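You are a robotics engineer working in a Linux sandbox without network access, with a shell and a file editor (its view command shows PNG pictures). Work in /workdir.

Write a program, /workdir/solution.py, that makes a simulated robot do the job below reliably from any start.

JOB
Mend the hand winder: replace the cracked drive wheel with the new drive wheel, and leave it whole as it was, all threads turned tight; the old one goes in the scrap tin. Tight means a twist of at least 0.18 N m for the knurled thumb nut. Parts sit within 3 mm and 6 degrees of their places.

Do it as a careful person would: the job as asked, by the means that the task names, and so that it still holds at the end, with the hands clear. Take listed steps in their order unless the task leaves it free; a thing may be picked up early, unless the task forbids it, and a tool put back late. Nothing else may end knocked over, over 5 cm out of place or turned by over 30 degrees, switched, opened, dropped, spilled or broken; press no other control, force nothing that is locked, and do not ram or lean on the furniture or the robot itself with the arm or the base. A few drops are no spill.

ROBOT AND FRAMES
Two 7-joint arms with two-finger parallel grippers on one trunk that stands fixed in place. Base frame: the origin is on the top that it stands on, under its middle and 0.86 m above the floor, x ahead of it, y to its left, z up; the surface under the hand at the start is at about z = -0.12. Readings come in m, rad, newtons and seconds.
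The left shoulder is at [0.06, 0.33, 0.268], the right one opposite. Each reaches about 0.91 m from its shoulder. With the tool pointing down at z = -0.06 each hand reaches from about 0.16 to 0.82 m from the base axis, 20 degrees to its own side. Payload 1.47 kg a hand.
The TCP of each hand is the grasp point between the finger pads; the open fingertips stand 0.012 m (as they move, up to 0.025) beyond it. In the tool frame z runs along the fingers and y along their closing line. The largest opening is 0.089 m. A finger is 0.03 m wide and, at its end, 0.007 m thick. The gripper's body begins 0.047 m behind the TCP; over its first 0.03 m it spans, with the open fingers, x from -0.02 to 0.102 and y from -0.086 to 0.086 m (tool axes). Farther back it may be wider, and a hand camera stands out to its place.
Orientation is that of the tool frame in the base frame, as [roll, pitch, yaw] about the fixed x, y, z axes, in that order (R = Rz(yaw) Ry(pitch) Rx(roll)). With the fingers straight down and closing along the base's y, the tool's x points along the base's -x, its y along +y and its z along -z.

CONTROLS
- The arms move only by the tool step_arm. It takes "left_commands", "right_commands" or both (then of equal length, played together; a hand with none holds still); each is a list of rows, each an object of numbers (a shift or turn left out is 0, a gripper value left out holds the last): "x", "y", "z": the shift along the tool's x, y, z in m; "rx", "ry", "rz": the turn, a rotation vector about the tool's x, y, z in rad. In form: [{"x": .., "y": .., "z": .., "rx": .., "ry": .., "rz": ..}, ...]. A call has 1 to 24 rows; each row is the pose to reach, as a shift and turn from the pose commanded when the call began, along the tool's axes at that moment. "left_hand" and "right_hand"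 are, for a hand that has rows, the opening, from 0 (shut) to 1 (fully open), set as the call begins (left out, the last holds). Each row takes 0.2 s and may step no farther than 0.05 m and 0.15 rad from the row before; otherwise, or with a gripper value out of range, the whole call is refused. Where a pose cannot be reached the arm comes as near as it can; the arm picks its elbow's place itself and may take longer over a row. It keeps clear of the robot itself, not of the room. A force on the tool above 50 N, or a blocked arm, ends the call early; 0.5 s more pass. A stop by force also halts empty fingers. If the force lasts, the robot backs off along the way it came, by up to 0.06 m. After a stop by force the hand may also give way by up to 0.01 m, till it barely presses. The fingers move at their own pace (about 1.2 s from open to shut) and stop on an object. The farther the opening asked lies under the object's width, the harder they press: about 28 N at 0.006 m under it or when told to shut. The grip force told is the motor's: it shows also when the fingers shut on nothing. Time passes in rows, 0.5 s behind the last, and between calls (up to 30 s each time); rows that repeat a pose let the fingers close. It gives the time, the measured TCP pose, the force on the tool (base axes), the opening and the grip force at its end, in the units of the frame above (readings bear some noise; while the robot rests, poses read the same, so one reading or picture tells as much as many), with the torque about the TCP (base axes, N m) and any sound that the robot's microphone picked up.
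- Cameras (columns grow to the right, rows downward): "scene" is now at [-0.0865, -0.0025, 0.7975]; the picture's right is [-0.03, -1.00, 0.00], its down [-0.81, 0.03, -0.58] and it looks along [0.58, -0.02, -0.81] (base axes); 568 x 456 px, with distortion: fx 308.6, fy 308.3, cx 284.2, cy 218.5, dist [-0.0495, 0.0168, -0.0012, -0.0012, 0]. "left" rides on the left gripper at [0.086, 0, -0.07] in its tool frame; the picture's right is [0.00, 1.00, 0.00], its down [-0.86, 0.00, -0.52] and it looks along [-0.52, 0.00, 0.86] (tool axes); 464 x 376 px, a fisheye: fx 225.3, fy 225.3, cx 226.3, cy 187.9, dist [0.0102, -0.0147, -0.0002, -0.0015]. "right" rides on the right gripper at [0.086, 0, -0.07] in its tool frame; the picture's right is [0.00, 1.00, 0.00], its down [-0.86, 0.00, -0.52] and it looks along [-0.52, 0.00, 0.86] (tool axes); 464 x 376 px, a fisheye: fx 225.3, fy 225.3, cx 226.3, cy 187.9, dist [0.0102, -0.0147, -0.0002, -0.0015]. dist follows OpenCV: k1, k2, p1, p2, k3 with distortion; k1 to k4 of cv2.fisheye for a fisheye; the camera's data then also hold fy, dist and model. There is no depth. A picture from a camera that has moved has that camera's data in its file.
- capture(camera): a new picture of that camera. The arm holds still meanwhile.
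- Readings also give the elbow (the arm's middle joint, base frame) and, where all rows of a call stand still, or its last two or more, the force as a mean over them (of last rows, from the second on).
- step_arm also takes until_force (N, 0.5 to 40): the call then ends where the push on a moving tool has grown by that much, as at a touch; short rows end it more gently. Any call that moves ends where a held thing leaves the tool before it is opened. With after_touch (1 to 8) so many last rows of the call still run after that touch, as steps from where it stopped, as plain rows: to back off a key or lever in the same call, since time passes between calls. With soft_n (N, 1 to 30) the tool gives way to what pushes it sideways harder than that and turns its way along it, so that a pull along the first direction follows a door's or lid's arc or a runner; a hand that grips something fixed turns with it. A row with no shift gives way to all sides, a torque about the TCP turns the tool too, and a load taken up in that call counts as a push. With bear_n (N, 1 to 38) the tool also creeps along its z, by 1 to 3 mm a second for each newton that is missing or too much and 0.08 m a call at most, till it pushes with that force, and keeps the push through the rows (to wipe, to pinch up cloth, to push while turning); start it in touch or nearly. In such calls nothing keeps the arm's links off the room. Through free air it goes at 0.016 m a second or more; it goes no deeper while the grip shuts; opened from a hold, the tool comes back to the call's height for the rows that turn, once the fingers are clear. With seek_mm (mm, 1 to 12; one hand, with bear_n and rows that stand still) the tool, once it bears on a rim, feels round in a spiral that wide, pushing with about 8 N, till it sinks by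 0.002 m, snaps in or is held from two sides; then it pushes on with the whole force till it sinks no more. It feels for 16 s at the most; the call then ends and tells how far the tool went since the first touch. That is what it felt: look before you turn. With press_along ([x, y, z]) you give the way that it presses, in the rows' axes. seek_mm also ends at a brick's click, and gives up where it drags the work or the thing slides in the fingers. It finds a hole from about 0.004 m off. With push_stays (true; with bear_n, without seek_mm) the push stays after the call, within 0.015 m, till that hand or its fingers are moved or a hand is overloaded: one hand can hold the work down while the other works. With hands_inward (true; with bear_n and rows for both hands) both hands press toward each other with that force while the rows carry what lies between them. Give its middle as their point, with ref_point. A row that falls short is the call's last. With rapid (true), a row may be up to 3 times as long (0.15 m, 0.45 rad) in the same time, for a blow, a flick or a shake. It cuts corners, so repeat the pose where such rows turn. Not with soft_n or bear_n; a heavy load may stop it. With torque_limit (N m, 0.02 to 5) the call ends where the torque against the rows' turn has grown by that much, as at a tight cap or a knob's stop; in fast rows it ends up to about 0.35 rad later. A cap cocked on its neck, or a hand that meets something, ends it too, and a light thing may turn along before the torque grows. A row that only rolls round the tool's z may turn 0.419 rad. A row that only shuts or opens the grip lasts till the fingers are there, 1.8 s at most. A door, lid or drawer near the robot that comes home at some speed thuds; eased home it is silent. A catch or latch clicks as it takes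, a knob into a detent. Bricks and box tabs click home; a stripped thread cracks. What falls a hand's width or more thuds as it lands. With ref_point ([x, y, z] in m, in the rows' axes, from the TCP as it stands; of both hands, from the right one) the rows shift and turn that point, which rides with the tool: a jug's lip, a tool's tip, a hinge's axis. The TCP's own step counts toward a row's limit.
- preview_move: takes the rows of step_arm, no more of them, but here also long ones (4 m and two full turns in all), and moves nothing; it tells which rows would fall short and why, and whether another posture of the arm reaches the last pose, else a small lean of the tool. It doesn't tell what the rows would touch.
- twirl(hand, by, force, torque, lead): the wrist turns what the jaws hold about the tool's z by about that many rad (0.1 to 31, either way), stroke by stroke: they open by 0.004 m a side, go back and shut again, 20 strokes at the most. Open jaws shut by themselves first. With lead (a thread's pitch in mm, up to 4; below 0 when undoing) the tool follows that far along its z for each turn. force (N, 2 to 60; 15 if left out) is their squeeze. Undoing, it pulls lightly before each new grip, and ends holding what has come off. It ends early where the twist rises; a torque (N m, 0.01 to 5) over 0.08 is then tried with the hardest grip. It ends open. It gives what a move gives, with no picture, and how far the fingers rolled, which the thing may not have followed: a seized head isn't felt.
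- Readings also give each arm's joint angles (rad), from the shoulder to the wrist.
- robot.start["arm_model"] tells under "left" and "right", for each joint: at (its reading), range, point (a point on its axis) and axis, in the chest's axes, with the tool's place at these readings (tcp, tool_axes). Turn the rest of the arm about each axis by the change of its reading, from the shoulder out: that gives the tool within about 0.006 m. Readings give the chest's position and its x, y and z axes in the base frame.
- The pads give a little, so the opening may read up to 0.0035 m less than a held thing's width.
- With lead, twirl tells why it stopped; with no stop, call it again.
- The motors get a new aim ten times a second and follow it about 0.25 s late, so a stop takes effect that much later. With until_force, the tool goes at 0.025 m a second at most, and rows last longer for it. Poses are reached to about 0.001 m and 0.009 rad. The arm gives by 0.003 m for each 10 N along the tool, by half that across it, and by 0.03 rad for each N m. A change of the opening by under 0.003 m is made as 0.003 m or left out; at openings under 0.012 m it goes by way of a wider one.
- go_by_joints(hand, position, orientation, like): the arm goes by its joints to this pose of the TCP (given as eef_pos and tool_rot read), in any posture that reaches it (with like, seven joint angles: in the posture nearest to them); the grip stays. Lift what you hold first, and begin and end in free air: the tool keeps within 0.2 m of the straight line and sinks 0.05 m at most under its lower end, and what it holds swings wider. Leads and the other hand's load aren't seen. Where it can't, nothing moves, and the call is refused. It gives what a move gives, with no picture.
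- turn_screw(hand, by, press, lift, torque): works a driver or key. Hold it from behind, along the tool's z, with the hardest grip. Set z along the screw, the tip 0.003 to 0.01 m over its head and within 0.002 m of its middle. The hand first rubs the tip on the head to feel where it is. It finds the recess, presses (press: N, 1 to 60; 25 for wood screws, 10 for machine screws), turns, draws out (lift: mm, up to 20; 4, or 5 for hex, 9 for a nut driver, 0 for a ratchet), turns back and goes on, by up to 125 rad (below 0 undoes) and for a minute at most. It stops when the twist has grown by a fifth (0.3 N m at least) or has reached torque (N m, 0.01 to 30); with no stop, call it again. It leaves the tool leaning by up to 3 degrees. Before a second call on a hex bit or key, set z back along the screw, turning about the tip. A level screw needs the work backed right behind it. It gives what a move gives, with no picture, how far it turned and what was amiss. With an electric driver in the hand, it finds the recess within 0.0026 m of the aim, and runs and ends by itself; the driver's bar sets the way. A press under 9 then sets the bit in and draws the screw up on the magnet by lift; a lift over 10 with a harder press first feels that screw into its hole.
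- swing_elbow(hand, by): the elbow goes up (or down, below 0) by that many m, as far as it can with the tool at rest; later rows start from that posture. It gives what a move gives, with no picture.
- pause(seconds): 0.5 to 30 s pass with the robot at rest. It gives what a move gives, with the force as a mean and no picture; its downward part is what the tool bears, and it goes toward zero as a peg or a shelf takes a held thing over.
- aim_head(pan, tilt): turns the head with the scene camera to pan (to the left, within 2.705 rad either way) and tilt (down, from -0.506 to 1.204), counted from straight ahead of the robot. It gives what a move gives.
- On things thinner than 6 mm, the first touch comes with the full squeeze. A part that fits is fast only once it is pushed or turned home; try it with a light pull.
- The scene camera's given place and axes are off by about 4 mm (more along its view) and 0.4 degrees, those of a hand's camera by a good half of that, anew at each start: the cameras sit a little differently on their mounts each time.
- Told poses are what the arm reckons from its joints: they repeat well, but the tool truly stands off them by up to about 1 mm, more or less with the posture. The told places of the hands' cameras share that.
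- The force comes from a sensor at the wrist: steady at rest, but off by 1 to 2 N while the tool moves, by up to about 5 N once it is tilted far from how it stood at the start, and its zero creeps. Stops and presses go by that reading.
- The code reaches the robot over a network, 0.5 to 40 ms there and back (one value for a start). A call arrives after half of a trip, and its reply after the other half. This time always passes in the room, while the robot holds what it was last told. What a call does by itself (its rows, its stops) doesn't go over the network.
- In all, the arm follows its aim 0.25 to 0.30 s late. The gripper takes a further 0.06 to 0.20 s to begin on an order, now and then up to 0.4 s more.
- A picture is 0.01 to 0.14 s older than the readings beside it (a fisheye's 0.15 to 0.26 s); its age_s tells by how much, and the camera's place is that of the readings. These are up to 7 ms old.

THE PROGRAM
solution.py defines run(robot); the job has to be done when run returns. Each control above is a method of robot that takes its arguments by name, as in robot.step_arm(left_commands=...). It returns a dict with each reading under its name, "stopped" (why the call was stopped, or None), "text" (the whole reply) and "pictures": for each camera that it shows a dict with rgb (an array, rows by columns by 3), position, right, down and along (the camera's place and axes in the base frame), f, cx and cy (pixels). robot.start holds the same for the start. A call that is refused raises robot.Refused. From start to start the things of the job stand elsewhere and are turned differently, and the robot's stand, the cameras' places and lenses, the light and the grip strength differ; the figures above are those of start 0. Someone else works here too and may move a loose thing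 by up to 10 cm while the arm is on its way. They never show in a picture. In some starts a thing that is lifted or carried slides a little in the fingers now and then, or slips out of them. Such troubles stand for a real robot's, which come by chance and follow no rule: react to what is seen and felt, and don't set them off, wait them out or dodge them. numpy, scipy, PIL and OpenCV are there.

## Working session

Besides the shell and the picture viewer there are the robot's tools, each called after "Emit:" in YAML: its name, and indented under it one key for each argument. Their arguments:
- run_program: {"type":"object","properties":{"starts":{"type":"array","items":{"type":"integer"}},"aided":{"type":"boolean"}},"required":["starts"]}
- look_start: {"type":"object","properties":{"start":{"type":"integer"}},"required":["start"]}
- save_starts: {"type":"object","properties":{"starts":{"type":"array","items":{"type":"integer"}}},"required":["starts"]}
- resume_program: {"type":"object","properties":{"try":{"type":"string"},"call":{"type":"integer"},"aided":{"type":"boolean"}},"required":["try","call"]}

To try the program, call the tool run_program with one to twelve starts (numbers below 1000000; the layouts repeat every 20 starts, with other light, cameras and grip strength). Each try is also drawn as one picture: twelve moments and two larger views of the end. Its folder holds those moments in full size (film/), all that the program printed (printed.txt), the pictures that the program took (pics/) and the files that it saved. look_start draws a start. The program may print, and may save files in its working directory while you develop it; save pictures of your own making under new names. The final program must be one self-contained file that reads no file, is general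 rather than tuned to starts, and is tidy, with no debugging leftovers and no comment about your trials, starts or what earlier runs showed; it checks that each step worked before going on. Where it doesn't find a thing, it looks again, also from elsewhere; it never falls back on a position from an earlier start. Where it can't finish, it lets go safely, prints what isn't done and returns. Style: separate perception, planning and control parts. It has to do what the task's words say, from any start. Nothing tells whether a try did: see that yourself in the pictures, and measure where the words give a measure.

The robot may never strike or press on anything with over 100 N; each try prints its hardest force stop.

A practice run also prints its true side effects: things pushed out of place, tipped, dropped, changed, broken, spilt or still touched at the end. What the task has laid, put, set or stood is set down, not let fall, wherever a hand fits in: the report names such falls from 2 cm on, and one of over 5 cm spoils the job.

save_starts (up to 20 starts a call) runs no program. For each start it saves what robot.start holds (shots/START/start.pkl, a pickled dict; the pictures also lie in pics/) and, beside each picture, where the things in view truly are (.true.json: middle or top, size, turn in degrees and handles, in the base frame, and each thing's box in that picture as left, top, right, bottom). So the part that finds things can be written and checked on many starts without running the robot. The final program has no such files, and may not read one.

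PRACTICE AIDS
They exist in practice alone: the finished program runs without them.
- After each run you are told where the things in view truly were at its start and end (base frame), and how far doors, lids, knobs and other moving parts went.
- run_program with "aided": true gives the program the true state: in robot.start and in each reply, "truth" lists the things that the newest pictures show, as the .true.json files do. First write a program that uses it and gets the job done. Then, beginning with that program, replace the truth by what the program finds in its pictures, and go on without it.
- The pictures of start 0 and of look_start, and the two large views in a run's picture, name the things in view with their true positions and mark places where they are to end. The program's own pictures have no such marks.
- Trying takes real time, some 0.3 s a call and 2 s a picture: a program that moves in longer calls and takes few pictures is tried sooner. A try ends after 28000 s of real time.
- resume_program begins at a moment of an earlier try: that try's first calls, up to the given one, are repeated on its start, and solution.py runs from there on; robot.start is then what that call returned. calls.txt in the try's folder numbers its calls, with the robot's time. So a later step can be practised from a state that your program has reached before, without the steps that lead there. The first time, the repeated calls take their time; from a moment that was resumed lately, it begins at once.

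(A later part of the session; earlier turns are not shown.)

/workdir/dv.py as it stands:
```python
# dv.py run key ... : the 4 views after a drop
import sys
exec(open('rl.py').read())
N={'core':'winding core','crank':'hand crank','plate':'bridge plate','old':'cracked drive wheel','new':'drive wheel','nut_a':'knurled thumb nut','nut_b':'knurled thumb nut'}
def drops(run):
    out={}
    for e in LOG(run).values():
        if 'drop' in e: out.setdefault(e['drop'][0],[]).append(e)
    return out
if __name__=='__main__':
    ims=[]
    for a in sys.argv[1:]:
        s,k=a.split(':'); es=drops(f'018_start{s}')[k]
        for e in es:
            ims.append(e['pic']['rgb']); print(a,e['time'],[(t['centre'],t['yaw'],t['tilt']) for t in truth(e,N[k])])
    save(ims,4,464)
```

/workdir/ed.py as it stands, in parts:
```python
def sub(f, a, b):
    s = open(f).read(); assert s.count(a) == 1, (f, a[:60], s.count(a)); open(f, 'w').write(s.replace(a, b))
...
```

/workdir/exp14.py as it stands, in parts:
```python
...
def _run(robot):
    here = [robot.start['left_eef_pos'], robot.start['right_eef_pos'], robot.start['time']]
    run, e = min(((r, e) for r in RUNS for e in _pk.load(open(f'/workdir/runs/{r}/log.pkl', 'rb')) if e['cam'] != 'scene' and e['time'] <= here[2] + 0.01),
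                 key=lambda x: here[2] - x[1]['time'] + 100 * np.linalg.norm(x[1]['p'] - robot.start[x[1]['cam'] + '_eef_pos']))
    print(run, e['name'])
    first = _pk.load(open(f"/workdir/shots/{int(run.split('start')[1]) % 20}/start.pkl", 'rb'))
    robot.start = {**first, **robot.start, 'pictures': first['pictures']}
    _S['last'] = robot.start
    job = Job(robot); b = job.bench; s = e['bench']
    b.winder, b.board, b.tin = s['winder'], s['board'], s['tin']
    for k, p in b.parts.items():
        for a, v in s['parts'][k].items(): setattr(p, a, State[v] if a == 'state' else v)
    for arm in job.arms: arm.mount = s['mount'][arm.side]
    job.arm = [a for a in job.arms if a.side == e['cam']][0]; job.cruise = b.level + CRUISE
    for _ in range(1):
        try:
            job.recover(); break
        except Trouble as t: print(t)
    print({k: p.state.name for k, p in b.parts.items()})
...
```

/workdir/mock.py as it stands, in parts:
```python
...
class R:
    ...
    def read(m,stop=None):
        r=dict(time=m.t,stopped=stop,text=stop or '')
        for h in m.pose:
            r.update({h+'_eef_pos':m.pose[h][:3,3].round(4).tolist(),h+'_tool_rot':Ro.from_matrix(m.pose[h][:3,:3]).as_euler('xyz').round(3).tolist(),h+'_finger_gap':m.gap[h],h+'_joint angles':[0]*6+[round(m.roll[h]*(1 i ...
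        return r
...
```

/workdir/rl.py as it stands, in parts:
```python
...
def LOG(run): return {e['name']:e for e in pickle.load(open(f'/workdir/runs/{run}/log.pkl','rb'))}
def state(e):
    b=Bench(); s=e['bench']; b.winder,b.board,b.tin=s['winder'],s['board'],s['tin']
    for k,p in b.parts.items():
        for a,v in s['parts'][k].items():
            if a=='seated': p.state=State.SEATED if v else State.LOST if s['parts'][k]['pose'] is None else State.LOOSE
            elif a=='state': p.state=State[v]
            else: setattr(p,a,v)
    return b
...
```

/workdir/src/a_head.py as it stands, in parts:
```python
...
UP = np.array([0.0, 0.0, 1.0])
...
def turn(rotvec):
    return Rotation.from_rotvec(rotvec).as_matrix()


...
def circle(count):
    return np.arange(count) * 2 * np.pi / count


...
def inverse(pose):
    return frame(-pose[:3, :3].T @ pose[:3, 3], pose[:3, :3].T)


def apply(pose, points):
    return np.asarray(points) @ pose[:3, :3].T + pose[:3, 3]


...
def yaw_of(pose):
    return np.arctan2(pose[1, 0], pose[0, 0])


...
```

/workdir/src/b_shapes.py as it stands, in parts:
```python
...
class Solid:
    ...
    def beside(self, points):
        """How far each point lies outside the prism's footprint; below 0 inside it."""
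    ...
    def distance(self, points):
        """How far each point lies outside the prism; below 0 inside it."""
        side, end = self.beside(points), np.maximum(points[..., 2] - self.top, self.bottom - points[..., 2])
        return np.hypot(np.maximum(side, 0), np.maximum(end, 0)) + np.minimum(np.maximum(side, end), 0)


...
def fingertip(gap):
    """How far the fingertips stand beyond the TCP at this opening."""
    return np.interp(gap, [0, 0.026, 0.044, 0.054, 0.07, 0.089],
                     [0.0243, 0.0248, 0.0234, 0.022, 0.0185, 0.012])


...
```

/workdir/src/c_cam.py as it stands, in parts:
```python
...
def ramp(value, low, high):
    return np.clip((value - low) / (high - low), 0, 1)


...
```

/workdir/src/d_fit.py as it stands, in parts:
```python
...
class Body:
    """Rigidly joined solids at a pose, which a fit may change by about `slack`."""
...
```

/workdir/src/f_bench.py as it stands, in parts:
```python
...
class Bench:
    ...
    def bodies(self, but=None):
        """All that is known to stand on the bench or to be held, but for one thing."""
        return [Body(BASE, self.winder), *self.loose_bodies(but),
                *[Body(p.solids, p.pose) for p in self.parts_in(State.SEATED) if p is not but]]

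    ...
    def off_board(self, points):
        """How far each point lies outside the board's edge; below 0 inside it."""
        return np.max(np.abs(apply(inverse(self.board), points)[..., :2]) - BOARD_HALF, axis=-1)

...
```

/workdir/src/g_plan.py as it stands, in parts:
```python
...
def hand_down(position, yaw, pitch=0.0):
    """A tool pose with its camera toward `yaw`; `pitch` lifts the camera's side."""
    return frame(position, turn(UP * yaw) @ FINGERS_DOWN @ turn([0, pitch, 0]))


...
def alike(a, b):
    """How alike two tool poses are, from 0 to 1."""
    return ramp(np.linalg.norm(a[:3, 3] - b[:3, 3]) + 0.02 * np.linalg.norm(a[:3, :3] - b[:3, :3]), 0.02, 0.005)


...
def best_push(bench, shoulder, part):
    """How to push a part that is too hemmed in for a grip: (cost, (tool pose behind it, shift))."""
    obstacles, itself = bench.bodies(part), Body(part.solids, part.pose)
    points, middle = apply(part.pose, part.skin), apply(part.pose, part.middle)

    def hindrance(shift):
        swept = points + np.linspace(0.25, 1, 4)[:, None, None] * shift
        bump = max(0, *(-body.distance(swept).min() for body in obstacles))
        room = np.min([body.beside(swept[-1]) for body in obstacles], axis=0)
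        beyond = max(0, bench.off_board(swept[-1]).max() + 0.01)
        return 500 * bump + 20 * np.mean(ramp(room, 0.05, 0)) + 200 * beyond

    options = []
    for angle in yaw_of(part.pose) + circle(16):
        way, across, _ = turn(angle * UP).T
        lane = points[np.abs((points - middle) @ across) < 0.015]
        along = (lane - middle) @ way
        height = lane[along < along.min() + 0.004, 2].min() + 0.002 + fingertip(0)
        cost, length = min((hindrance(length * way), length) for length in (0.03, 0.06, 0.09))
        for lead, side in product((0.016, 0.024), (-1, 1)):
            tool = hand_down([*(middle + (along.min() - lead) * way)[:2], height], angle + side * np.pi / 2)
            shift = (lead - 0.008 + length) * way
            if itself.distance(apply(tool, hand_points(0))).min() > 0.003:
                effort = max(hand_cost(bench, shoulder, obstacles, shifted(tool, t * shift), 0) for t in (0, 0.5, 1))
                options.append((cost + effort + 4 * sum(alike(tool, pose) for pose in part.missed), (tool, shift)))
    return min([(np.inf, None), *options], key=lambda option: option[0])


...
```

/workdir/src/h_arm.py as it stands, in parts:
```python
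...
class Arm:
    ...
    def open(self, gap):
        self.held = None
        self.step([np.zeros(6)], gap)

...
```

View /workdir/v/a.png

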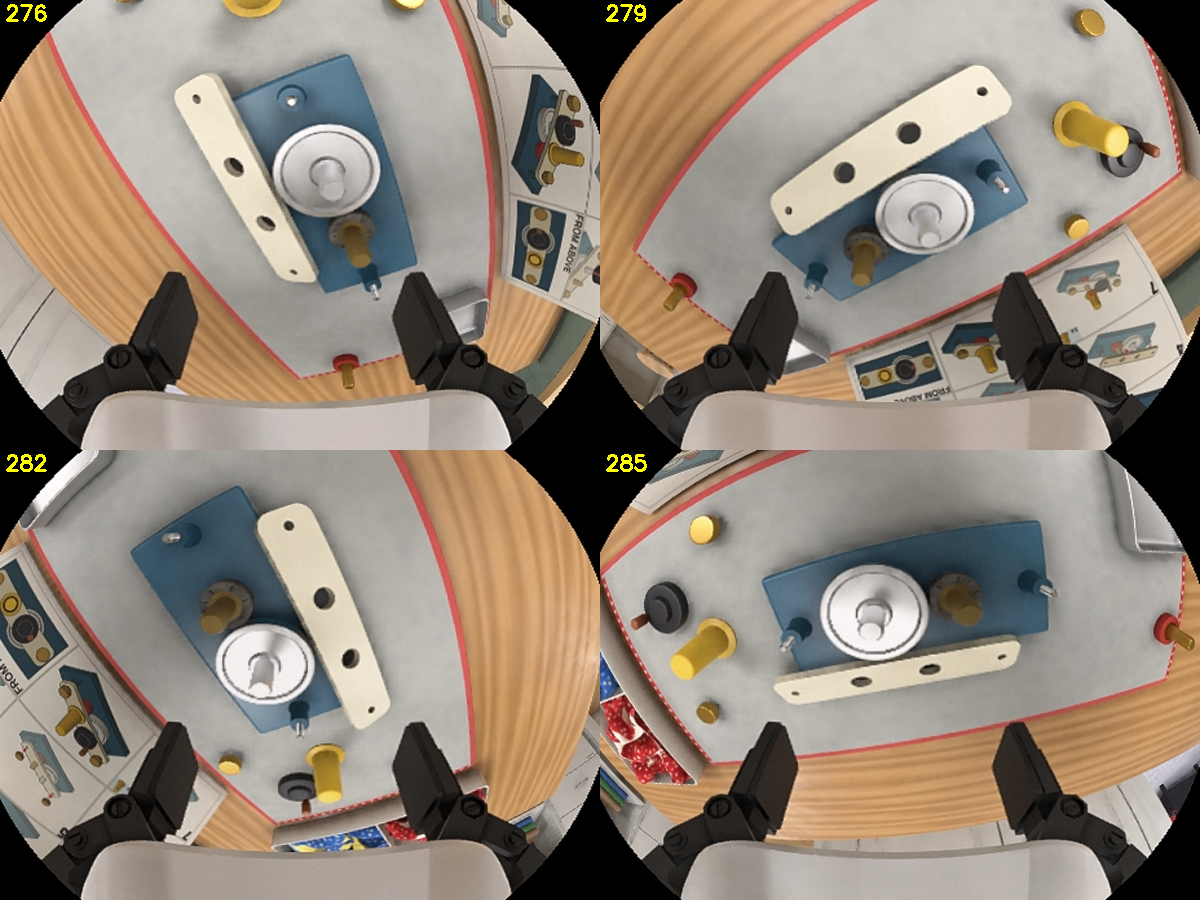

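```bash
cd /workdir && cat > t26.py <<'E'
import sys
__name__='x'
exec(open('dv.py').read())
SH={'left':np.array([0.06,0.33,0.268]),'right':np.array([0.06,-0.33,0.268])}
run,n,k=sys.argv[1].split(':'); bench=state(LOG(run)[n]); part=bench.parts[k]
print('plate in winder frame',np.round(inverse(bench.winder)@part.pose,3))
obstacles, itself = bench.bodies(part), Body(part.solids, part.pose)
points, middle = apply(part.pose, part.skin), apply(part.pose, part.middle)
for angle in yaw_of(part.pose) + circle(16):
    way=turn(angle*UP)[:,0]
    out=[]
    for length in (0.03,0.06,0.09):
        shift=way*length
        swept = points + np.linspace(0.25, 1, 4)[:, None, None] * shift
        bump = max(0, *(-body.distance(swept).min() for body in obstacles))
        room = np.min([body.beside(swept[-1]) for body in obstacles], axis=0)
        beyond = max(0, bench.off_board(swept[-1]).max() + 0.01)
        out.append(f"{500*bump:5.1f} {20*np.mean(ramp(room,0.05,0)):5.1f} {200*beyond:5.1f}")
    print(np.round(way@bench.winder[:3,:3],2)[:2],' | '.join(out))
E
OMP_NUM_THREADS=1 python t26.py 021_start21:294:plate;  OMP_NUM_THREADS=1 python t22.py 021_start21:294:plate
```

```text
plate in winder frame [[ 0.999  0.033  0.001  0.029]
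 [-0.029  0.882  0.471  0.059]
 [ 0.015 -0.471  0.882  0.011]
 [ 0.     0.     0.     1.   ]]
[ 1.   -0.03]   0.1  12.6   0.0 |   0.3  11.5   0.0 |   0.4  11.4   0.0
[0.93 0.36]   0.0   9.3   0.0 |   0.0   5.1   0.0 |   0.0   3.5   0.0
[0.73 0.69]   0.0   6.3   0.0 |   0.0   1.3   0.0 |   0.0   0.0   0.0
[0.41 0.91]   0.0   4.6   0.0 |   0.0   0.2   0.0 |   0.0   0.0   1.4
[0.03 1.  ]   0.0   4.2   0.0 |   0.0   0.0   0.0 |   0.0   0.0   2.9
[-0.36  0.93]   0.0   5.0   0.0 |   0.0   0.2   0.0 |   0.0   0.0   1.7
[-0.69  0.73]   0.0   7.1   0.0 |   0.0   1.4   0.0 |   0.0   0.0   0.0
[-0.91  0.41]   0.0  10.8   0.0 |   0.0   6.0   0.0 |   0.0   2.3   0.0
[-1.    0.03]   0.0  14.8   0.0 |   0.0  13.8   0.0 |   0.0  11.6   0.0
[-0.93 -0.36]   1.9  17.9   0.0 |   2.0  18.5   0.0 |   3.3  16.6   0.0
[-0.73 -0.69]   2.0  19.3   0.0 |   3.4  19.8   0.0 |   3.4  18.3   0.0
[-0.41 -0.91]   2.3  19.6   0.0 |   3.5  20.0   0.0 |   3.5  19.9   0.0
[-0.03 -1.  ]   2.8  19.0   0.0 |   3.4  19.2   0.0 |   3.4  19.2   0.0
[ 0.36 -0.93]   2.2  18.2   0.0 |   3.4  18.4   0.0 |   3.4  18.5   0.0
[ 0.69 -0.73]   2.0  17.1   0.0 |   3.5  18.2   0.0 |   7.3  18.7   0.0
[ 0.91 -0.41]   2.0  15.3   0.0 |   2.0  16.4   0.0 |   2.5  16.4   0.0
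021_start21:294:plate at [28.6, 58.7, 11.3] lean 28  NO GRIP; push right 20.1 ([-73.9, 106.6, 30.7], [42.0, -18.8, 0.0]) cpu 11
   after at [63.2, 43.1, 11.3] lean 28  r cost 3.9 w 0.043 room 0.008 tilt 0 -> lean 14 cpu 9
```

```bash
cd /workdir && cat ed.py && PYTHONPATH=. python - <<'E'
from ed import *
sub(G,'''        return 500 * bump + 20 * np.mean(ramp(room, 0.05, 0)) + 200 * beyond

    options = []
    for angle in yaw_of(part.pose) + circle(16):
        way, across, _ = turn(angle * UP).T
        lane = points[np.abs((points - middle) @ across) < 0.015]
        along = (lane - middle) @ way
        height = lane[along < along.min() + 0.004, 2].min() + 0.002 + fingertip(0)
        cost, length = min((hindrance(length * way), length) for length in (0.03, 0.06, 0.09))
        for lead, side in product((0.016, 0.024), (-1, 1)):
            tool = hand_down([*(middle + (along.min() - lead) * way)[:2], height], angle + side * np.pi / 2)
            shift = (lead - 0.008 + length) * way
''','''        return 30 * ramp(bump, 0.001, 0.004) + 20 * np.mean(ramp(room, 0.05, 0)) + 200 * beyond

    options = []
    for angle in yaw_of(part.pose) + circle(16):
        way, across, _ = turn(angle * UP).T
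        cost, length = min((hindrance(length * way), length) for length in (0.03, 0.06, 0.09))
        for aside, lead, side in product((0, -0.014, 0.014), (0.016, 0.024), (-1, 1)):
            lane = points[np.abs((points - middle) @ across - aside) < 0.015]
            along = (lane - middle) @ way
            height = lane[along < along.min() + 0.004, 2].min() + 0.002 + fingertip(0)
            behind = middle + aside * across + (along.min() - lead) * way
            tool, shift = hand_down([*behind[:2], height], angle + side * np.pi / 2), (lead - 0.008 + length) * way
''')
sub(G,'''                options.append((cost + effort + 4 * sum(alike(tool, pose) for pose in part.missed), (tool, shift)))
''','''                effort += 50 * abs(aside) + 4 * sum(alike(tool, pose) for pose in part.missed)
                options.append((cost + effort, (tool, shift)))
''')
E
OMP_NUM_THREADS=1 python t22.py 021_start21:294:plate & OMP_NUM_THREADS=1 python - <<'E'
exec(open('rl.py').read())
for r,n in (('021_start33',407),('021_start29',442),('021_start34',633),('021_start22',344)):
    L=LOG(r); print(r,[k for k,e in L.items() if int(k)>n and e['cam']!='scene'][:3])
E
wait
```

```text
def sub(f, a, b):
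    s = open(f).read(); assert s.count(a) == 1, (f, a[:60], s.count(a)); open(f, 'w').write(s.replace(a, b))
def cut(f, a, b, new=''):
    s = open(f).read(); assert s.count(a) == 1, (f, a, s.count(a)); i = s.index(a); j = s.index(b, i + 1) if b else len(s); open(f, 'w').write(s[:i] + new + s[j:])
A, B, C, D, E, F, G, H, J, Y = ('/workdir/src/' + n + '.py' for n in 'a_head b_shapes c_cam d_fit e_find f_bench g_plan h_arm i_job y_debug'.split())
021_start33 ['409', '415', '418']
021_start29 ['464', '467', '470']
021_start34 ['635', '642', '645']
021_start22 ['346', '352', '355']
021_start21:294:plate at [28.6, 58.7, 11.3] lean 28  NO GRIP; push right 6.6 ([-94.0, 28.9, 43.0], [99.1, 37.7, 0.0]) cpu 12
   after at [120.2, 93.5, 11.3] lean 28  r cost 2.6 w 0.043 room 0.008 tilt 0 -> lean 14 cpu 3
```

```bash
cd /workdir && cat src/[a-y]_*.py exp14.py > solution.py
```

```text
(no output)
```

Emit:
resume_program:
  try: "021_start21"
  call: 286
  aided: true

```text
start 21: the program ran to its end; ended at 623 s after 68 calls; force stops 0; side effects: none; picture: runs/023_start21/film.png
truly, at the start (base frame, m): large flywheel middle [0.568, -0.129, -0.07], turned 90.0 degrees; drive wheel middle [0.645, 0.18, -0.086], turned 126.0 degrees; bridge plate middle [0.568, -0.1, -0.068], turned 90.0 degrees; winding core middle [0.568, -0.072, -0.031], turned 90.0 degrees; knurled thumb nut middle [0.568, -0.19, -0.056], turned 90.0 degrees; knurled thumb nut middle [0.568, -0.01, -0.056], turned 90.0 degrees; hand crank middle [0.568, -0.129, -0.043], turned 90.0 degrees; cracked drive wheel middle [0.568, -0.072, -0.068], turned 90.0 degrees; scrap tin top [0.493, 0.15, -0.108], turned 90.0 degrees; scrap tin middle [0.493, 0.15, -0.098], turned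 90.0 degrees; hand winder leaflet middle [0.308, -0.1, 0.013], turned 90.0 degrees; winder base middle [0.568, -0.1, -0.083], turned 90.0 degrees; mending board middle [0.578, -0.1, -0.116], turned 90.0 degrees; blue napkin middle [0.486, -0.525, -0.1], its own corners [[0.562, -0.591, -0.116], [0.571, -0.444, -0.114], [0.407, -0.441, -0.116], [0.404, -0.609, -0.098]], 41% lying open; napkin tray middle [0.573, -0.525, -0.1], turned 90.0 degrees; red napkin middle [0.663, -0.522, -0.098], its own corners [[0.742, -0.609, -0.116], [0.723, -0.441, -0.099], [0.577, -0.445, -0.114], [0.582, -0.602, -0.116]], 40% lying open
truly, at the end (base frame, m): large flywheel middle [0.568, -0.13, -0.07], turned 89.0 degrees; drive wheel middle [0.645, 0.18, -0.086], turned 126.0 degrees; bridge plate middle [0.678, -0.137, -0.108], turned 91.0 degrees; winding core middle [0.558, -0.282, -0.081], turned 59.0 degrees; knurled thumb nut middle [0.637, -0.343, -0.104], turned -54.0 degrees; knurled thumb nut middle [0.458, -0.242, -0.104], turned -40.0 degrees; hand crank middle [0.507, -0.323, -0.093], turned 88.0 degrees; cracked drive wheel middle [0.569, -0.072, -0.068], turned 90.0 degrees; scrap tin top [0.493, 0.15, -0.108], turned 90.0 degrees; winder base middle [0.569, -0.101, -0.083], turned 90.0 degrees; mending board middle [0.578, -0.1, -0.116], turned 90.0 degrees; hand winder leaflet middle [0.308, -0.1, 0.013], turned 90.0 degrees; scrap tin middle [0.493, 0.15, -0.098], turned 90.0 degrees; red napkin middle [0.663, -0.522, -0.098], its own corners [[0.742, -0.609, -0.116], [0.723, -0.441, -0.099], [0.577, -0.445, -0.114], [0.582, -0.602, -0.116]], 40% lying open; napkin tray middle [0.573, -0.525, -0.1], turned 90.0 degrees; blue napkin middle [0.486, -0.525, -0.1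], its own corners [[0.562, -0.591, -0.116], [0.571, -0.444, -0.114], [0.407, -0.441, -0.116], [0.404, -0.609, -0.098]], 41% lying open
021_start21 288
{'core': 'LOOSE', 'crank': 'LOOSE', 'nut_a': 'LOOSE', 'nut_b': 'LOOSE', 'plate': 'LOOSE', 'old': 'SEATED', 'new': 'LOOSE'}
[68] end
```

```bash
cd /workdir && grep -E "^## (@|hunt|push|put_aside)" runs/023_start21/steps.txt | cut -c1-200
```

```text
## @0 recover 
## @16 rescue bridge plate
## push bridge plate
## hunt bridge plate 0.83 [641.3, -148.6, -112.4] err [0.3, -0.6, -0.4] yaw 89.9/90.0 tilt 1/0
## @38 FOUND bridge plate FALLEN [47.5, 72.2, -0.3] err [0.3, -0.6, -0.4] yaw 89.9/90.0 tilt 1/0
## @38 rescue bridge plate
## put_aside 
## hunt bridge plate 0.81 [678.7, -137.9, -112.8] err [0.8, -0.9, -0.8] yaw 90.4/91.0 tilt 1/0
## @68 FOUND bridge plate LOOSE [36.8, 109.6, -0.7] err [0.8, -0.9, -0.8] yaw 90.4/91.0 tilt 1/0
## @68 end
```

Emit:
resume_program:
  try: "021_start33"
  call: 407
  aided: true

```text
start 33: the program ran to its end; ended at 924 s after 114 calls; force stops 0; side effects: none; picture: runs/024_start33/film.png
truly, at the start (base frame, m): large flywheel middle [0.332, 0.129, 0.05], turned -90.0 degrees; drive wheel middle [0.15, -0.128, 0.031], turned -160.0 degrees; bridge plate middle [0.332, 0.1, 0.052], turned -90.0 degrees; winding core middle [0.332, 0.071, 0.089], turned -90.0 degrees; knurled thumb nut middle [0.332, 0.19, 0.064], turned -90.0 degrees; knurled thumb nut middle [0.332, 0.01, 0.064], turned -90.0 degrees; hand crank middle [0.332, 0.129, 0.077], turned -90.0 degrees; scrap tin top [0.407, -0.15, 0.012], turned -90.0 degrees; scrap tin middle [0.407, -0.15, 0.022], turned -90.0 degrees; winder base middle [0.332, 0.1, 0.037], turned -90.0 degrees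; mending board middle [0.322, 0.1, 0.004], turned -90.0 degrees; blue napkin middle [0.414, 0.525, 0.02], its own corners [[0.337, 0.591, 0.004], [0.329, 0.444, 0.006], [0.492, 0.441, 0.004], [0.496, 0.609, 0.022]], 41% lying open; hand winder leaflet middle [0.592, 0.1, 0.133], turned -90.0 degrees; napkin tray middle [0.327, 0.525, 0.02], turned -90.0 degrees; red napkin middle [0.237, 0.522, 0.022], its own corners [[0.157, 0.609, 0.004], [0.177, 0.441, 0.021], [0.323, 0.445, 0.006], [0.317, 0.602, 0.004]], 40% lying open
truly, at the end (base frame, m): large flywheel middle [0.332, 0.13, 0.05], turned -90.0 degrees; drive wheel middle [0.332, 0.071, 0.052], turned -146.0 degrees; bridge plate middle [0.224, 0.247, 0.012], turned -89.0 degrees; winding core middle [0.265, -0.078, 0.039], turned -90.0 degrees; knurled thumb nut middle [0.424, 0.244, 0.016], turned -18.0 degrees; knurled thumb nut middle [0.364, 0.307, 0.016], turned -8.0 degrees; hand crank middle [0.205, 0.061, 0.027], turned 0.0 degrees; cracked drive wheel middle [0.407, -0.15, 0.038], turned 0.0 degrees; scrap tin top [0.407, -0.15, 0.012], turned -90.0 degrees; winder base middle [0.332, 0.1, 0.037], turned -90.0 degrees; mending board middle [0.322, 0.1, 0.004], turned -90.0 degrees; red napkin middle [0.237, 0.522, 0.022], its own corners [[0.157, 0.609, 0.004], [0.177, 0.441, 0.021], [0.323, 0.445, 0.006], [0.317, 0.602, 0.004]], 40% lying open; napkin tray middle [0.327, 0.525, 0.02], turned -90.0 degrees; blue napkin middle [0.414, 0.525, 0.02], its own corners [[0.337, 0.591, 0.004], [0.329, 0.444, 0.006], [0.492, 0.441, 0.004], [0.496, 0.609, 0.022]], 41% lying open; hand winder leaflet middle [0.592, 0.1, 0.133], turned -90.0 degrees; scrap tin middle [0.407, -0.15, 0.022], turned -90.0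 degrees
021_start33 409
{'core': 'LOOSE', 'crank': 'LOOSE', 'nut_a': 'LOOSE', 'nut_b': 'LOOSE', 'plate': 'LOOSE', 'old': 'SCRAPPED', 'new': 'SEATED'}
[114] end
```

```bash
cd /workdir && grep -E "^## (@|hunt|push|put_aside)" runs/024_start33/steps.txt | cut -c1-200; ls runs | tail -5; tail -3 solution.py
```

```text
## @0 recover 
## @16 rescue bridge plate
## push bridge plate
## hunt bridge plate 0.83 [406.0, 79.8, 7.1] err [0.1, 0.8, -0.9] yaw 90.3/-90.0 tilt 1/0
## @38 FOUND bridge plate FALLEN [-21.5, -74.1, -0.5] err [0.1, 0.8, -0.9] yaw 90.3/-90.0 tilt 1/0
## @38 rescue bridge plate
## push bridge plate
## hunt bridge plate 0.82 [407.7, 52.2, 7.5] err [0.8, 0.2, -0.5] yaw 90.5/-90.0 tilt 1/0
## @86 FOUND bridge plate FALLEN [-48.0, -74.4, -0.1] err [0.8, 0.2, -0.5] yaw 90.5/-90.0 tilt 1/0
## @86 rescue bridge plate
## put_aside 
## hunt bridge plate 0.9 [224.6, 246.5, 7.4] err [0.5, -0.5, -0.6] yaw 90.8/-89.0 tilt 1/0
## @114 FOUND bridge plate LOOSE [146.2, 109.1, -0.2] err [0.5, -0.5, -0.6] yaw 90.8/-89.0 tilt 1/0
## @114 end
021_start33
021_start34
022_start21
023_start21
024_start33
        except Trouble as t: print(t)
    print({k: p.state.name for k, p in b.parts.items()})
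RUNS = ['021_start%d' % s for s in (33, 21, 29, 34, 22)]
```

Emit:
resume_program:
  try: "021_start29"
  call: 442
  aided: true

```text
start 29: the program ran to its end; ended at 870 s after 57 calls; force stops 0; side effects: wd bridge is still touched; picture: runs/025_start29/film.png
truly, at the start (base frame, m): large flywheel middle [0.382, 0.129, 0.05], turned -90.0 degrees; drive wheel middle [0.2, -0.123, 0.031], turned -33.0 degrees; bridge plate middle [0.382, 0.1, 0.052], turned -90.0 degrees; winding core middle [0.382, 0.071, 0.089], turned -90.0 degrees; knurled thumb nut middle [0.382, 0.19, 0.064], turned -90.0 degrees; knurled thumb nut middle [0.382, 0.01, 0.064], turned -90.0 degrees; hand crank middle [0.382, 0.129, 0.077], turned -90.0 degrees; scrap tin top [0.457, -0.15, 0.012], turned -90.0 degrees; winder base middle [0.382, 0.1, 0.037], turned -90.0 degrees; mending board middle [0.372, 0.1, 0.004], turned -90.0 degrees; hand winder leaflet middle [0.646, 0.098, 0.133], turned -89.0 degrees; scrap tin middle [0.457, -0.15, 0.022], turned -90.0 degrees; blue napkin middle [0.464, 0.525, 0.02], its own corners [[0.387, 0.591, 0.004], [0.379, 0.444, 0.006], [0.542, 0.441, 0.004], [0.546, 0.609, 0.022]], 41% lying open; napkin tray middle [0.377, 0.525, 0.02], turned -90.0 degrees; red napkin middle [0.287, 0.522, 0.022], its own corners [[0.207, 0.609, 0.004], [0.227, 0.441, 0.021], [0.373, 0.445, 0.006], [0.367, 0.602, 0.004]], 40% lying open
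truly, at the end (base frame, m): large flywheel middle [0.382, 0.129, 0.05], turned -91.0 degrees; drive wheel middle [0.382, 0.071, 0.052], turned -122.0 degrees; bridge plate middle [0.321, 0.031, 0.027], turned -88.0 degrees; winding core middle [0.292, -0.142, 0.039], turned 0.0 degrees; knurled thumb nut middle [0.393, 0.274, 0.016], turned -25.0 degrees; knurled thumb nut middle [0.393, 0.359, 0.016], turned 99.0 degrees; hand crank middle [0.293, 0.282, 0.027], turned -90.0 degrees; cracked drive wheel middle [0.459, -0.151, 0.038], turned -89.0 degrees; scrap tin top [0.457, -0.15, 0.012], turned -90.0 degrees; mending board middle [0.372, 0.1, 0.004], turned -90.0 degrees; winder base middle [0.382, 0.1, 0.037], turned -90.0 degrees; scrap tin middle [0.457, -0.15, 0.022], turned -90.0 degrees; hand winder leaflet middle [0.646, 0.098, 0.133], turned -89.0 degrees
021_start29 441
the bridge plate slipped out of the fingers
{'core': 'LOOSE', 'crank': 'LOOSE', 'nut_a': 'LOOSE', 'nut_b': 'LOOSE', 'plate': 'LOST', 'old': 'SCRAPPED', 'new': 'SEATED'}
[57] end
```

Emit:
resume_program:
  try: "021_start34"
  call: 633
  aided: true

```text
start 34: the program ran to its end; ended at 1153 s after 47 calls; force stops 0; side effects: none; picture: runs/026_start34/film.png
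truly, at the start (base frame, m): large flywheel middle [0.568, -0.129, -0.07], turned 90.0 degrees; drive wheel middle [0.724, 0.064, -0.086], turned -61.0 degrees; bridge plate middle [0.568, -0.1, -0.068], turned 90.0 degrees; winding core middle [0.568, -0.071, -0.031], turned 90.0 degrees; knurled thumb nut middle [0.568, -0.19, -0.056], turned 90.0 degrees; knurled thumb nut middle [0.568, -0.01, -0.056], turned 90.0 degrees; hand crank middle [0.568, -0.129, -0.043], turned 90.0 degrees; scrap tin top [0.552, 0.126, -0.108], turned 151.0 degrees; scrap tin middle [0.552, 0.126, -0.098], turned 151.0 degrees; winder base middle [0.568, -0.1, -0.083], turned 90.0 degrees; blue napkin middle [0.486, -0.525, -0.1], its own corners [[0.563, -0.591, -0.116], [0.571, -0.444, -0.114], [0.408, -0.441, -0.116], [0.404, -0.609, -0.098]], 41% lying open; hand winder leaflet middle [0.308, -0.1, 0.013], turned 90.0 degrees; napkin tray middle [0.573, -0.525, -0.1], turned 90.0 degrees; red napkin middle [0.663, -0.522, -0.098], its own corners [[0.743, -0.609, -0.116], [0.723, -0.441, -0.099], [0.577, -0.445, -0.114], [0.583, -0.602, -0.116]], 40% lying open; mending board middle [0.578, -0.1, -0.116], turned 90.0 degrees
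truly, at the end (base frame, m): large flywheel middle [0.569, -0.129, -0.07], turned 90.0 degrees; drive wheel middle [0.569, -0.071, -0.068], turned -156.0 degrees; bridge plate middle [0.563, -0.37, -0.108], turned -1.0 degrees; winding core middle [0.472, -0.267, -0.081], turned 15.0 degrees; knurled thumb nut middle [0.576, -0.28, -0.104], turned 98.0 degrees; knurled thumb nut middle [0.456, -0.097, -0.104], turned 122.0 degrees; hand crank middle [0.676, -0.257, -0.093], turned 90.0 degrees; cracked drive wheel middle [0.551, 0.126, -0.082], turned 91.0 degrees; scrap tin top [0.552, 0.126, -0.108], turned 151.0 degrees; winder base middle [0.569, -0.1, -0.083], turned 90.0 degrees; mending board middle [0.578, -0.1, -0.116], turned 90.0 degrees; napkin tray middle [0.573, -0.525, -0.1], turned 90.0 degrees; blue napkin middle [0.486, -0.525, -0.1], its own corners [[0.563, -0.591, -0.116], [0.571, -0.444, -0.114], [0.408, -0.441, -0.116], [0.404, -0.609, -0.098]], 41% lying open; red napkin middle [0.663, -0.522, -0.098], its own corners [[0.743, -0.609, -0.116], [0.723, -0.441, -0.099], [0.577, -0.445, -0.114], [0.583, -0.602, -0.116]], 40% lying open; hand winder leaflet middle [0.305, -0.1, 0.013], turned 90.0 degrees; scrap tin middle [0.552, 0.126, -0.098], turned 151.0 degrees
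021_start34 635
{'core': 'LOOSE', 'crank': 'LOOSE', 'nut_a': 'LOOSE', 'nut_b': 'LOOSE', 'plate': 'LOOSE', 'old': 'SCRAPPED', 'new': 'SEATED'}
[47] end
```

Emit:
resume_program:
  try: "021_start22"
  call: 344
  aided: true

```text
start 22: the program ran to its end; ended at 604 s after 25 calls; force stops 0; side effects: none; picture: runs/027_start22/film.png
truly, at the start (base frame, m): large flywheel middle [0.382, 0.129, 0.05], turned -90.0 degrees; drive wheel middle [0.33, -0.121, 0.034], turned -56.0 degrees; bridge plate middle [0.382, 0.1, 0.052], turned -90.0 degrees; winding core middle [0.382, 0.071, 0.089], turned -90.0 degrees; knurled thumb nut middle [0.382, 0.19, 0.064], turned -90.0 degrees; knurled thumb nut middle [0.382, 0.01, 0.064], turned -90.0 degrees; hand crank middle [0.382, 0.129, 0.077], turned -90.0 degrees; scrap tin top [0.457, -0.15, 0.012], turned -90.0 degrees; scrap tin middle [0.457, -0.15, 0.022], turned -90.0 degrees; winder base middle [0.382, 0.1, 0.037], turned -90.0 degrees; mending board middle [0.372, 0.1, 0.004], turned -90.0 degrees; blue napkin middle [0.464, 0.525, 0.02], its own corners [[0.387, 0.591, 0.004], [0.379, 0.444, 0.006], [0.542, 0.441, 0.004], [0.546, 0.609, 0.022]], 41% lying open; napkin tray middle [0.377, 0.525, 0.02], turned -90.0 degrees; red napkin middle [0.287, 0.522, 0.022], its own corners [[0.207, 0.609, 0.004], [0.227, 0.441, 0.021], [0.373, 0.445, 0.006], [0.367, 0.602, 0.004]], 40% lying open; hand winder leaflet middle [0.642, 0.1, 0.133], turned -90.0 degrees
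truly, at the end (base frame, m): large flywheel middle [0.383, 0.129, 0.05], turned -90.0 degrees; drive wheel middle [0.383, 0.072, 0.052], turned -56.0 degrees; bridge plate middle [0.266, 0.196, 0.012], turned -90.0 degrees; winding core middle [0.274, -0.041, 0.039], turned 0.0 degrees; knurled thumb nut middle [0.333, 0.278, 0.016], turned -45.0 degrees; knurled thumb nut middle [0.373, -0.061, 0.016], turned -17.0 degrees; hand crank middle [0.504, -0.05, 0.027], turned 134.0 degrees; cracked drive wheel middle [0.46, -0.15, 0.038], turned -89.0 degrees; scrap tin top [0.457, -0.15, 0.012], turned -90.0 degrees; winder base middle [0.383, 0.1, 0.037], turned -90.0 degrees; mending board middle [0.372, 0.1, 0.004], turned -90.0 degrees; red napkin middle [0.287, 0.522, 0.022], its own corners [[0.207, 0.609, 0.004], [0.227, 0.441, 0.021], [0.373, 0.445, 0.006], [0.367, 0.602, 0.004]], 40% lying open; scrap tin middle [0.457, -0.15, 0.022], turned -90.0 degrees; napkin tray middle [0.377, 0.525, 0.02], turned -90.0 degrees; hand winder leaflet middle [0.642, 0.1, 0.133], turned -90.0 degrees; blue napkin middle [0.464, 0.525, 0.02], its own corners [[0.387, 0.591, 0.004], [0.379, 0.444, 0.006], [0.542, 0.441, 0.004], [0.546, 0.609, 0.022]], 41% lying open
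021_start22 346
the bridge plate slipped out of the fingers
{'core': 'LOOSE', 'crank': 'LOOSE', 'nut_a': 'LOOSE', 'nut_b': 'LOOSE', 'plate': 'LOST', 'old': 'SCRAPPED', 'new': 'SEATED'}
[25] end
```

```bash
cd /workdir && for r in 025_start29 027_start22; do echo $r; grep -E "^## (@|hunt|push|put_aside)" runs/$r/steps.txt | cut -c1-200; done; grep -vE "^##|capture" runs/025_start29/steps.txt | sed -n 13,24p | cut -c1-330; echo; grep -vE "^##|capture" runs/025_start29/steps.txt | tail -9 | cut -c1-330; echo;  grep -vE "^##|capture" runs/027_start22/steps.txt | tail -7 | cut -c1-330
```

```text
025_start29
## @0 recover 
## hunt bridge plate 0.89 [325.5, 30.2, 20.7] err [-0.5, 0.3, 0.2] yaw 92.0/-88.0 tilt 30/29
## @16 FOUND bridge plate FALLEN [-69.9, 55.8, 12.6] err [-0.5, 0.3, 0.2] yaw 92.0/-88.0 tilt 30/29
## hunt winding core 0.65 [310.4, -90.9, 7.5] err [-0.7, -1.0, -0.5] yaw -3.5/-93.0 tilt 0/0
## @16 FOUND winding core FALLEN [-191.1, 69.9, -0.6] err [-0.7, -1.0, -0.5] yaw -3.5/-93.0 tilt 0/0
## @16 rescue winding core
## put_aside 
## hunt winding core 0.85 [291.7, -142.1, 7.8] err [-0.2, -0.1, -0.2] yaw 87.9/0.0 tilt 0/0
## @48 FOUND winding core LOOSE [-242.4, 89.0, -0.3] err [-0.2, -0.1, -0.2] yaw 87.9/0.0 tilt 0/0
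## @48 rescue bridge plate
## @55 TEXT stopped in row 7 (left hand): the held thing left the tool; 
## @55 TROUBLE the bridge plate slipped out of the fingers
## @57 end
027_start22
## @0 recover 
## @16 rescue bridge plate
## put_aside 
## @23 TEXT stopped in row 3 (right hand): the held thing left the tool;
## @23 TROUBLE the bridge plate slipped out of the fingers
## @25 end
17 793.9 step_arm l 3 [0.0579, 0.0752, 0.0437, -0.0038, -0.0017, 0.1756] {} -> [0.3327, 0.0044, 0.1147] [3.136, 0.007, -0.867] q7 -0.007 el [0.0979, 0.2829, 0.56] F [-0.1, 0.5, 0.4] T [-0.08, -0.01, 0.02] gap 0.0887 
18 795.5 step_arm l 5 [0.0005, 0.0004, -0.0002, 0.0075, 0.0051, 0.6042] {} -> [0.3333, 0.0037, 0.1154] [-3.14, -0.002, -1.468] q7 -0.597 el [0.0971, 0.284, 0.5599] F [-0.1, 0.2, 0.2] T [-0.05, -0.02, 0.02] gap 0.0887 
19 796.6 step_arm l 3 [0.0918, 0.0329, 0.0006, 0.0021, -0.0015, 0.1633] {'left_hand': 0.507} -> [0.3094, -0.0911, 0.1149] [-3.135, 0.002, -1.631] q7 -0.602 el [0.1141, 0.2309, 0.544] F [-0.1, 0.3, 0.2] T [-0.07, -0.03, 0.02] gap 0.0447 
20 801.4 step_arm l 21 [-0.0001, -0.0004, 0.046, -0.0027, 0.002, 0.0003] {'until_force': 5} -> [0.3101, -0.0907, 0.0685] [-3.134, -0.003, -1.634] q7 -0.63 el [0.1209, 0.208, 0.532] F [-0.1, 0.3, 0.4] T [-0.06, 0.0, 0.03] gap 0.0447 
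21 802.5 step_arm l 3 [0.0003, -0.0001, 0.0056, -0.0037, -0.003, -0.0027] {'until_force': 5} -> [0.3102, -0.0907, 0.0634] [3.14, -0.005, -1.634] q7 -0.644 el [0.123, 0.205, 0.531] F [-0.3, 0.4, 0.2] T [-0.07, -0.04, 0.02] gap 0.0447 
22 803.9 step_arm l 1 [0.0, 0.0, 0.0, 0.0, 0.0, 0.0] {'left_hand': 0.0} -> [0.3104, -0.0908, 0.0635] [-3.141, -0.005, -1.634] q7 -0.644 el [0.123, 0.205, 0.531] F [-0.1, 0.3, 1.0] T [-0.09, -0.06, 0.03] gap 0.028 
23 807.6 step_arm l 16 [0.0001, -0.0, -0.03, 0.0, 0.0, 0.0] {'until_force': 10} -> [0.31, -0.0909, 0.0933] [-3.141, -0.005, -1.634] q7 -0.632 el [0.117, 0.22, 0.5389] F [-0.1, 0.3, -0.8] T [-0.03, -0.02, 0.02] gap 0.028 
24 809.5 step_arm l 2 [0.0003, -0.0, -0.053, 0.0, 0.0, 0.0] {} -> [0.3103, -0.0916, 0.146] [3.142, 0.0, -1.634] q7 -0.614 el [0.1069, 0.2418, 0.5488] F [-0.3, 0.4, 0.1] T [-0.07, -0.03, 0.01] gap 0.028 
25 810.3 step_arm l 1 [0.0092, -0.023, -0.0003, -0.0004, -0.0, -0.0268] {} -> [0.333, -0.1014, 0.1457] [-3.142, 0.0, -1.604] q7 -0.62 el [0.1171, 0.2283, 0.542] F [-0.4, 0.4, 0.0] T [-0.07, -0.05, 0.02] gap 0.028 
26 813.4 step_arm l 13 [0.0009, 0.0003, -0.0006, 0.0003, 0.0003, -1.7084] {} -> [0.3325, -0.1029, 0.1469] [3.138, -0.002, 0.103] q7 1.045 el [0.1061, 0.2222, 0.5409] F [-0.3, 0.4, 0.3] T [-0.06, -0.04, 0.03] gap 0.028 
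27 814.5 step_arm l 2 [-0.0437, 0.035, 0.0006, 0.0035, -0.0022, 0.1036] {} -> [0.293, -0.1423, 0.1458] [3.142, 0.0, 0.003] q7 1.054 el [0.1011, 0.205, 0.5349] F [-0.2, 0.4, 0.0] T [-0.08, -0.03, 0.02] gap 0.028 
28 819.4 step_arm l 21 [-0.0003, -0.0, 0.0735, -0.0004, 0.0, 0.0036] {'until_force': 5} -> [0.2927, -0.1423, 0.0725] [-3.142, 0.0, -0.005] q7 1.019 el [0.111, 0.1749, 0.517] F [-0.2, 0.4, 0.0] T [-0.07, -0.03, 0.03] gap 0.028 

46 838.0 step_arm l 1 [0.0, 0.0, 0.0, 0.0, 0.0, 0.0] {} -> [0.3326, -0.1021, 0.1578] [3.141, 0.004, 1.433] q7 2.36 el [0.1009, 0.2228, 0.5429] F [-0.2, 0.2, 0.1] T [-0.04, -0.02, 0.02] gap 0.0885 
48 839.8 step_arm l 6 [0.0, 0.0, -0.0, 0.0, 0.0, 2.36] {} -> [0.3323, -0.1022, 0.158] [-3.14, 0.0, -0.93] q7 0.047 el [0.1121, 0.2301, 0.5429] F [-0.5, 0.2, 0.5] T [-0.05, -0.07, 0.02] gap 0.0885 
49 857.8 step_arm l 2 [-0.0228, -0.0174, 0.0432, -0.0016, -0.0, -0.0322] {} -> [0.3329, -0.0735, 0.1144] [3.14, -0.005, -0.89] q7 0.045 el [0.114, 0.2329, 0.5438] F [0.0, 0.0, 0.4] T [-0.01, 0.0, 0.03] gap 0.0885 
50 859.4 step_arm l 5 [-0.0002, 0.0001, -0.0005, -0.0001, -0.0053, 0.6685] {} -> [0.3321, -0.0736, 0.115] [3.141, 0.004, -1.567] q7 -0.606 el [0.118, 0.235, 0.544] F [-0.1, 0.6, 0.4] T [-0.09, -0.02, 0.03] gap 0.0885 
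51 860.7 step_arm l 1 [-0.029, 0.0058, 0.0003, 0.0005, 0.004, -0.0318] {'left_hand': 0.655} -> [0.3265, -0.0445, 0.1149] [-3.14, -0.006, -1.529] q7 -0.592 el [0.1079, 0.2559, 0.5519] F [-0.5, 0.4, 0.3] T [-0.07, -0.08, 0.02] gap 0.0585 
52 865.4 step_arm l 21 [-0.0003, 0.0004, 0.0762, -0.0016, -0.006, 0.0062] {'until_force': 5} -> [0.3262, -0.0441, 0.0388] [3.14, 0.005, -1.537] q7 -0.634 el [0.129, 0.2129, 0.5328] F [-0.4, 0.2, 0.1] T [-0.04, -0.05, 0.03] gap 0.0585 
53 866.8 step_arm l 4 [0.0006, 0.0, 0.0061, 0.0016, 0.005, -0.0018] {'until_force': 5} -> [0.3263, -0.0451, 0.0328] [3.14, 0.005, -1.537] q7 -0.635 el [0.131, 0.2089, 0.5309] F [-0.4, 0.2, 0.4] T [-0.05, -0.07, 0.02] gap 0.0585 
54 868.7 step_arm l 1 [0.0, 0.0, 0.0, 0.0, 0.0, 0.0] {'left_hand': 0.0} -> [0.3259, -0.0451, 0.0331] [3.138, -0.002, -1.536] q7 -0.641 el [0.1311, 0.21, 0.531] F [0.3, 0.6, 0.7] T [-0.02, -0.01, 0.01] gap 0.04 
55 870.2 step_arm l 15 [0.0001, 0.0001, -0.03, 0.0, 0.0, 0.0] {'until_force': 10} -> [0.3268, -0.045, 0.0447] [-3.141, -0.002, -1.538] q7 -0.635 el [0.1279, 0.2171, 0.5351] F [-0.8, 0.1, 1.6] T [-0.04, 0.0, -0.02] gap 0.028 stopped in row 7 (left hand): the held thing left the tool; the commanded pose is now the measured one

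17 590.2 step_arm r 3 [0.0512, -0.0948, 0.0432, 0.0009, 0.0042, -0.3389] {'right_hand': 0.684} -> [0.261, 0.2187, 0.1146] [3.138, 0.003, 1.584] q7 -0.195 el [0.1682, -0.1701, 0.495] F [0.4, 0.4, 0.5] T [-0.06, 0.07, 0.0] gap 0.0608 
18 595.0 step_arm r 21 [-0.0009, -0.0005, 0.0774, 0.0036, 0.003, 0.0021] {'until_force': 5} -> [0.2605, 0.217, 0.0364] [3.141, -0.004, 1.585] q7 -0.157 el [0.183, -0.149, 0.47] F [0.0, 0.7, 1.0] T [-0.1, 0.02, 0.01] gap 0.0608 
19 596.2 step_arm r 3 [0.0006, 0.0003, 0.0052, 0.0006, -0.004, 0.0031] {'until_force': 5} -> [0.2608, 0.218, 0.0318] [3.14, -0.005, 1.585] q7 -0.154 el [0.1839, -0.1469, 0.467] F [0.2, 0.4, 0.7] T [-0.07, 0.05, 0.01] gap 0.0608 
20 598.1 step_arm r 1 [0.0, 0.0, 0.0, 0.0, 0.0, 0.0] {'right_hand': 0.0} -> [0.2602, 0.218, 0.0317] [3.141, -0.005, 1.585] q7 -0.154 el [0.1841, -0.147, 0.4682] F [-0.4, -0.3, 2.9] T [-0.27, 0.11, -0.05] gap 0.0439 
21 601.9 step_arm r 16 [0.0001, 0.0, -0.03, 0.0, 0.0, 0.0] {'until_force': 10} -> [0.2608, 0.2182, 0.0622] [3.141, -0.005, 1.585] q7 -0.171 el [0.178, -0.1571, 0.4788] F [0.1, 0.4, -1.5] T [-0.06, 0.03, 0.0] gap 0.0439 
22 603.1 step_arm r 2 [0.0003, 0.0, -0.0537, 0.0, 0.0, 0.0] {} -> [0.2599, 0.218, 0.1149] [-3.14, 0.0, 1.585] q7 -0.199 el [0.168, -0.1718, 0.496] F [0.0, 0.4, -1.4] T [-0.06, 0.01, 0.01] gap 0.0439 
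23 604.3 step_arm r 3 [-0.0793, 0.013, -0.001, -0.0016, 0.0, 0.0164] {} -> [0.2742, 0.1405, 0.1168] [3.14, -0.007, 1.566] q7 -0.295 el [0.147, -0.223, 0.532] F [-0.1, 0.4, 0.6] T [-0.07, 0.01, 0.01] gap 0.0076 stopped in row 3 (right hand): the held thing left the tool; the commanded pose is now the measured one
```

```bash
cd /workdir && sed -i 's/for _ in range(1):/for _ in range(6):/' exp14.py && cat src/[a-y]_*.py exp14.py > solution.py
```

```text
(no output)
```

Emit:
resume_program:
  try: "021_start29"
  call: 442
  aided: true

```text
start 29: the program ran to its end; ended at 941 s after 104 calls; force stops 0; side effects: none; picture: runs/028_start29/film.png
truly, at the start (base frame, m): large flywheel middle [0.382, 0.129, 0.05], turned -90.0 degrees; drive wheel middle [0.2, -0.123, 0.031], turned -33.0 degrees; bridge plate middle [0.382, 0.1, 0.052], turned -90.0 degrees; winding core middle [0.382, 0.071, 0.089], turned -90.0 degrees; knurled thumb nut middle [0.382, 0.19, 0.064], turned -90.0 degrees; knurled thumb nut middle [0.382, 0.01, 0.064], turned -90.0 degrees; hand crank middle [0.382, 0.129, 0.077], turned -90.0 degrees; scrap tin top [0.457, -0.15, 0.012], turned -90.0 degrees; winder base middle [0.382, 0.1, 0.037], turned -90.0 degrees; mending board middle [0.372, 0.1, 0.004], turned -90.0 degrees; hand winder leaflet middle [0.646, 0.098, 0.133], turned -89.0 degrees; scrap tin middle [0.457, -0.15, 0.022], turned -90.0 degrees; blue napkin middle [0.464, 0.525, 0.02], its own corners [[0.387, 0.591, 0.004], [0.379, 0.444, 0.006], [0.542, 0.441, 0.004], [0.546, 0.609, 0.022]], 41% lying open; napkin tray middle [0.377, 0.525, 0.02], turned -90.0 degrees; red napkin middle [0.287, 0.522, 0.022], its own corners [[0.207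, 0.609, 0.004], [0.227, 0.441, 0.021], [0.373, 0.445, 0.006], [0.367, 0.602, 0.004]], 40% lying open
truly, at the end (base frame, m): large flywheel middle [0.382, 0.129, 0.05], turned -91.0 degrees; drive wheel middle [0.382, 0.071, 0.052], turned -122.0 degrees; bridge plate middle [0.247, 0.037, 0.012], turned -91.0 degrees; winding core middle [0.292, -0.143, 0.039], turned -4.0 degrees; knurled thumb nut middle [0.393, 0.274, 0.016], turned -25.0 degrees; knurled thumb nut middle [0.394, 0.359, 0.016], turned 99.0 degrees; hand crank middle [0.293, 0.282, 0.027], turned -90.0 degrees; cracked drive wheel middle [0.459, -0.151, 0.038], turned -89.0 degrees; scrap tin top [0.457, -0.15, 0.012], turned -90.0 degrees; winder base middle [0.382, 0.1, 0.037], turned -90.0 degrees; mending board middle [0.372, 0.1, 0.004], turned -90.0 degrees; scrap tin middle [0.457, -0.15, 0.022], turned -90.0 degrees; hand winder leaflet middle [0.646, 0.098, 0.133], turned -89.0 degrees
021_start29 441
the bridge plate slipped out of the fingers
{'core': 'LOOSE', 'crank': 'LOOSE', 'nut_a': 'LOOSE', 'nut_b': 'LOOSE', 'plate': 'LOOSE', 'old': 'SCRAPPED', 'new': 'SEATED'}
[104] end
```

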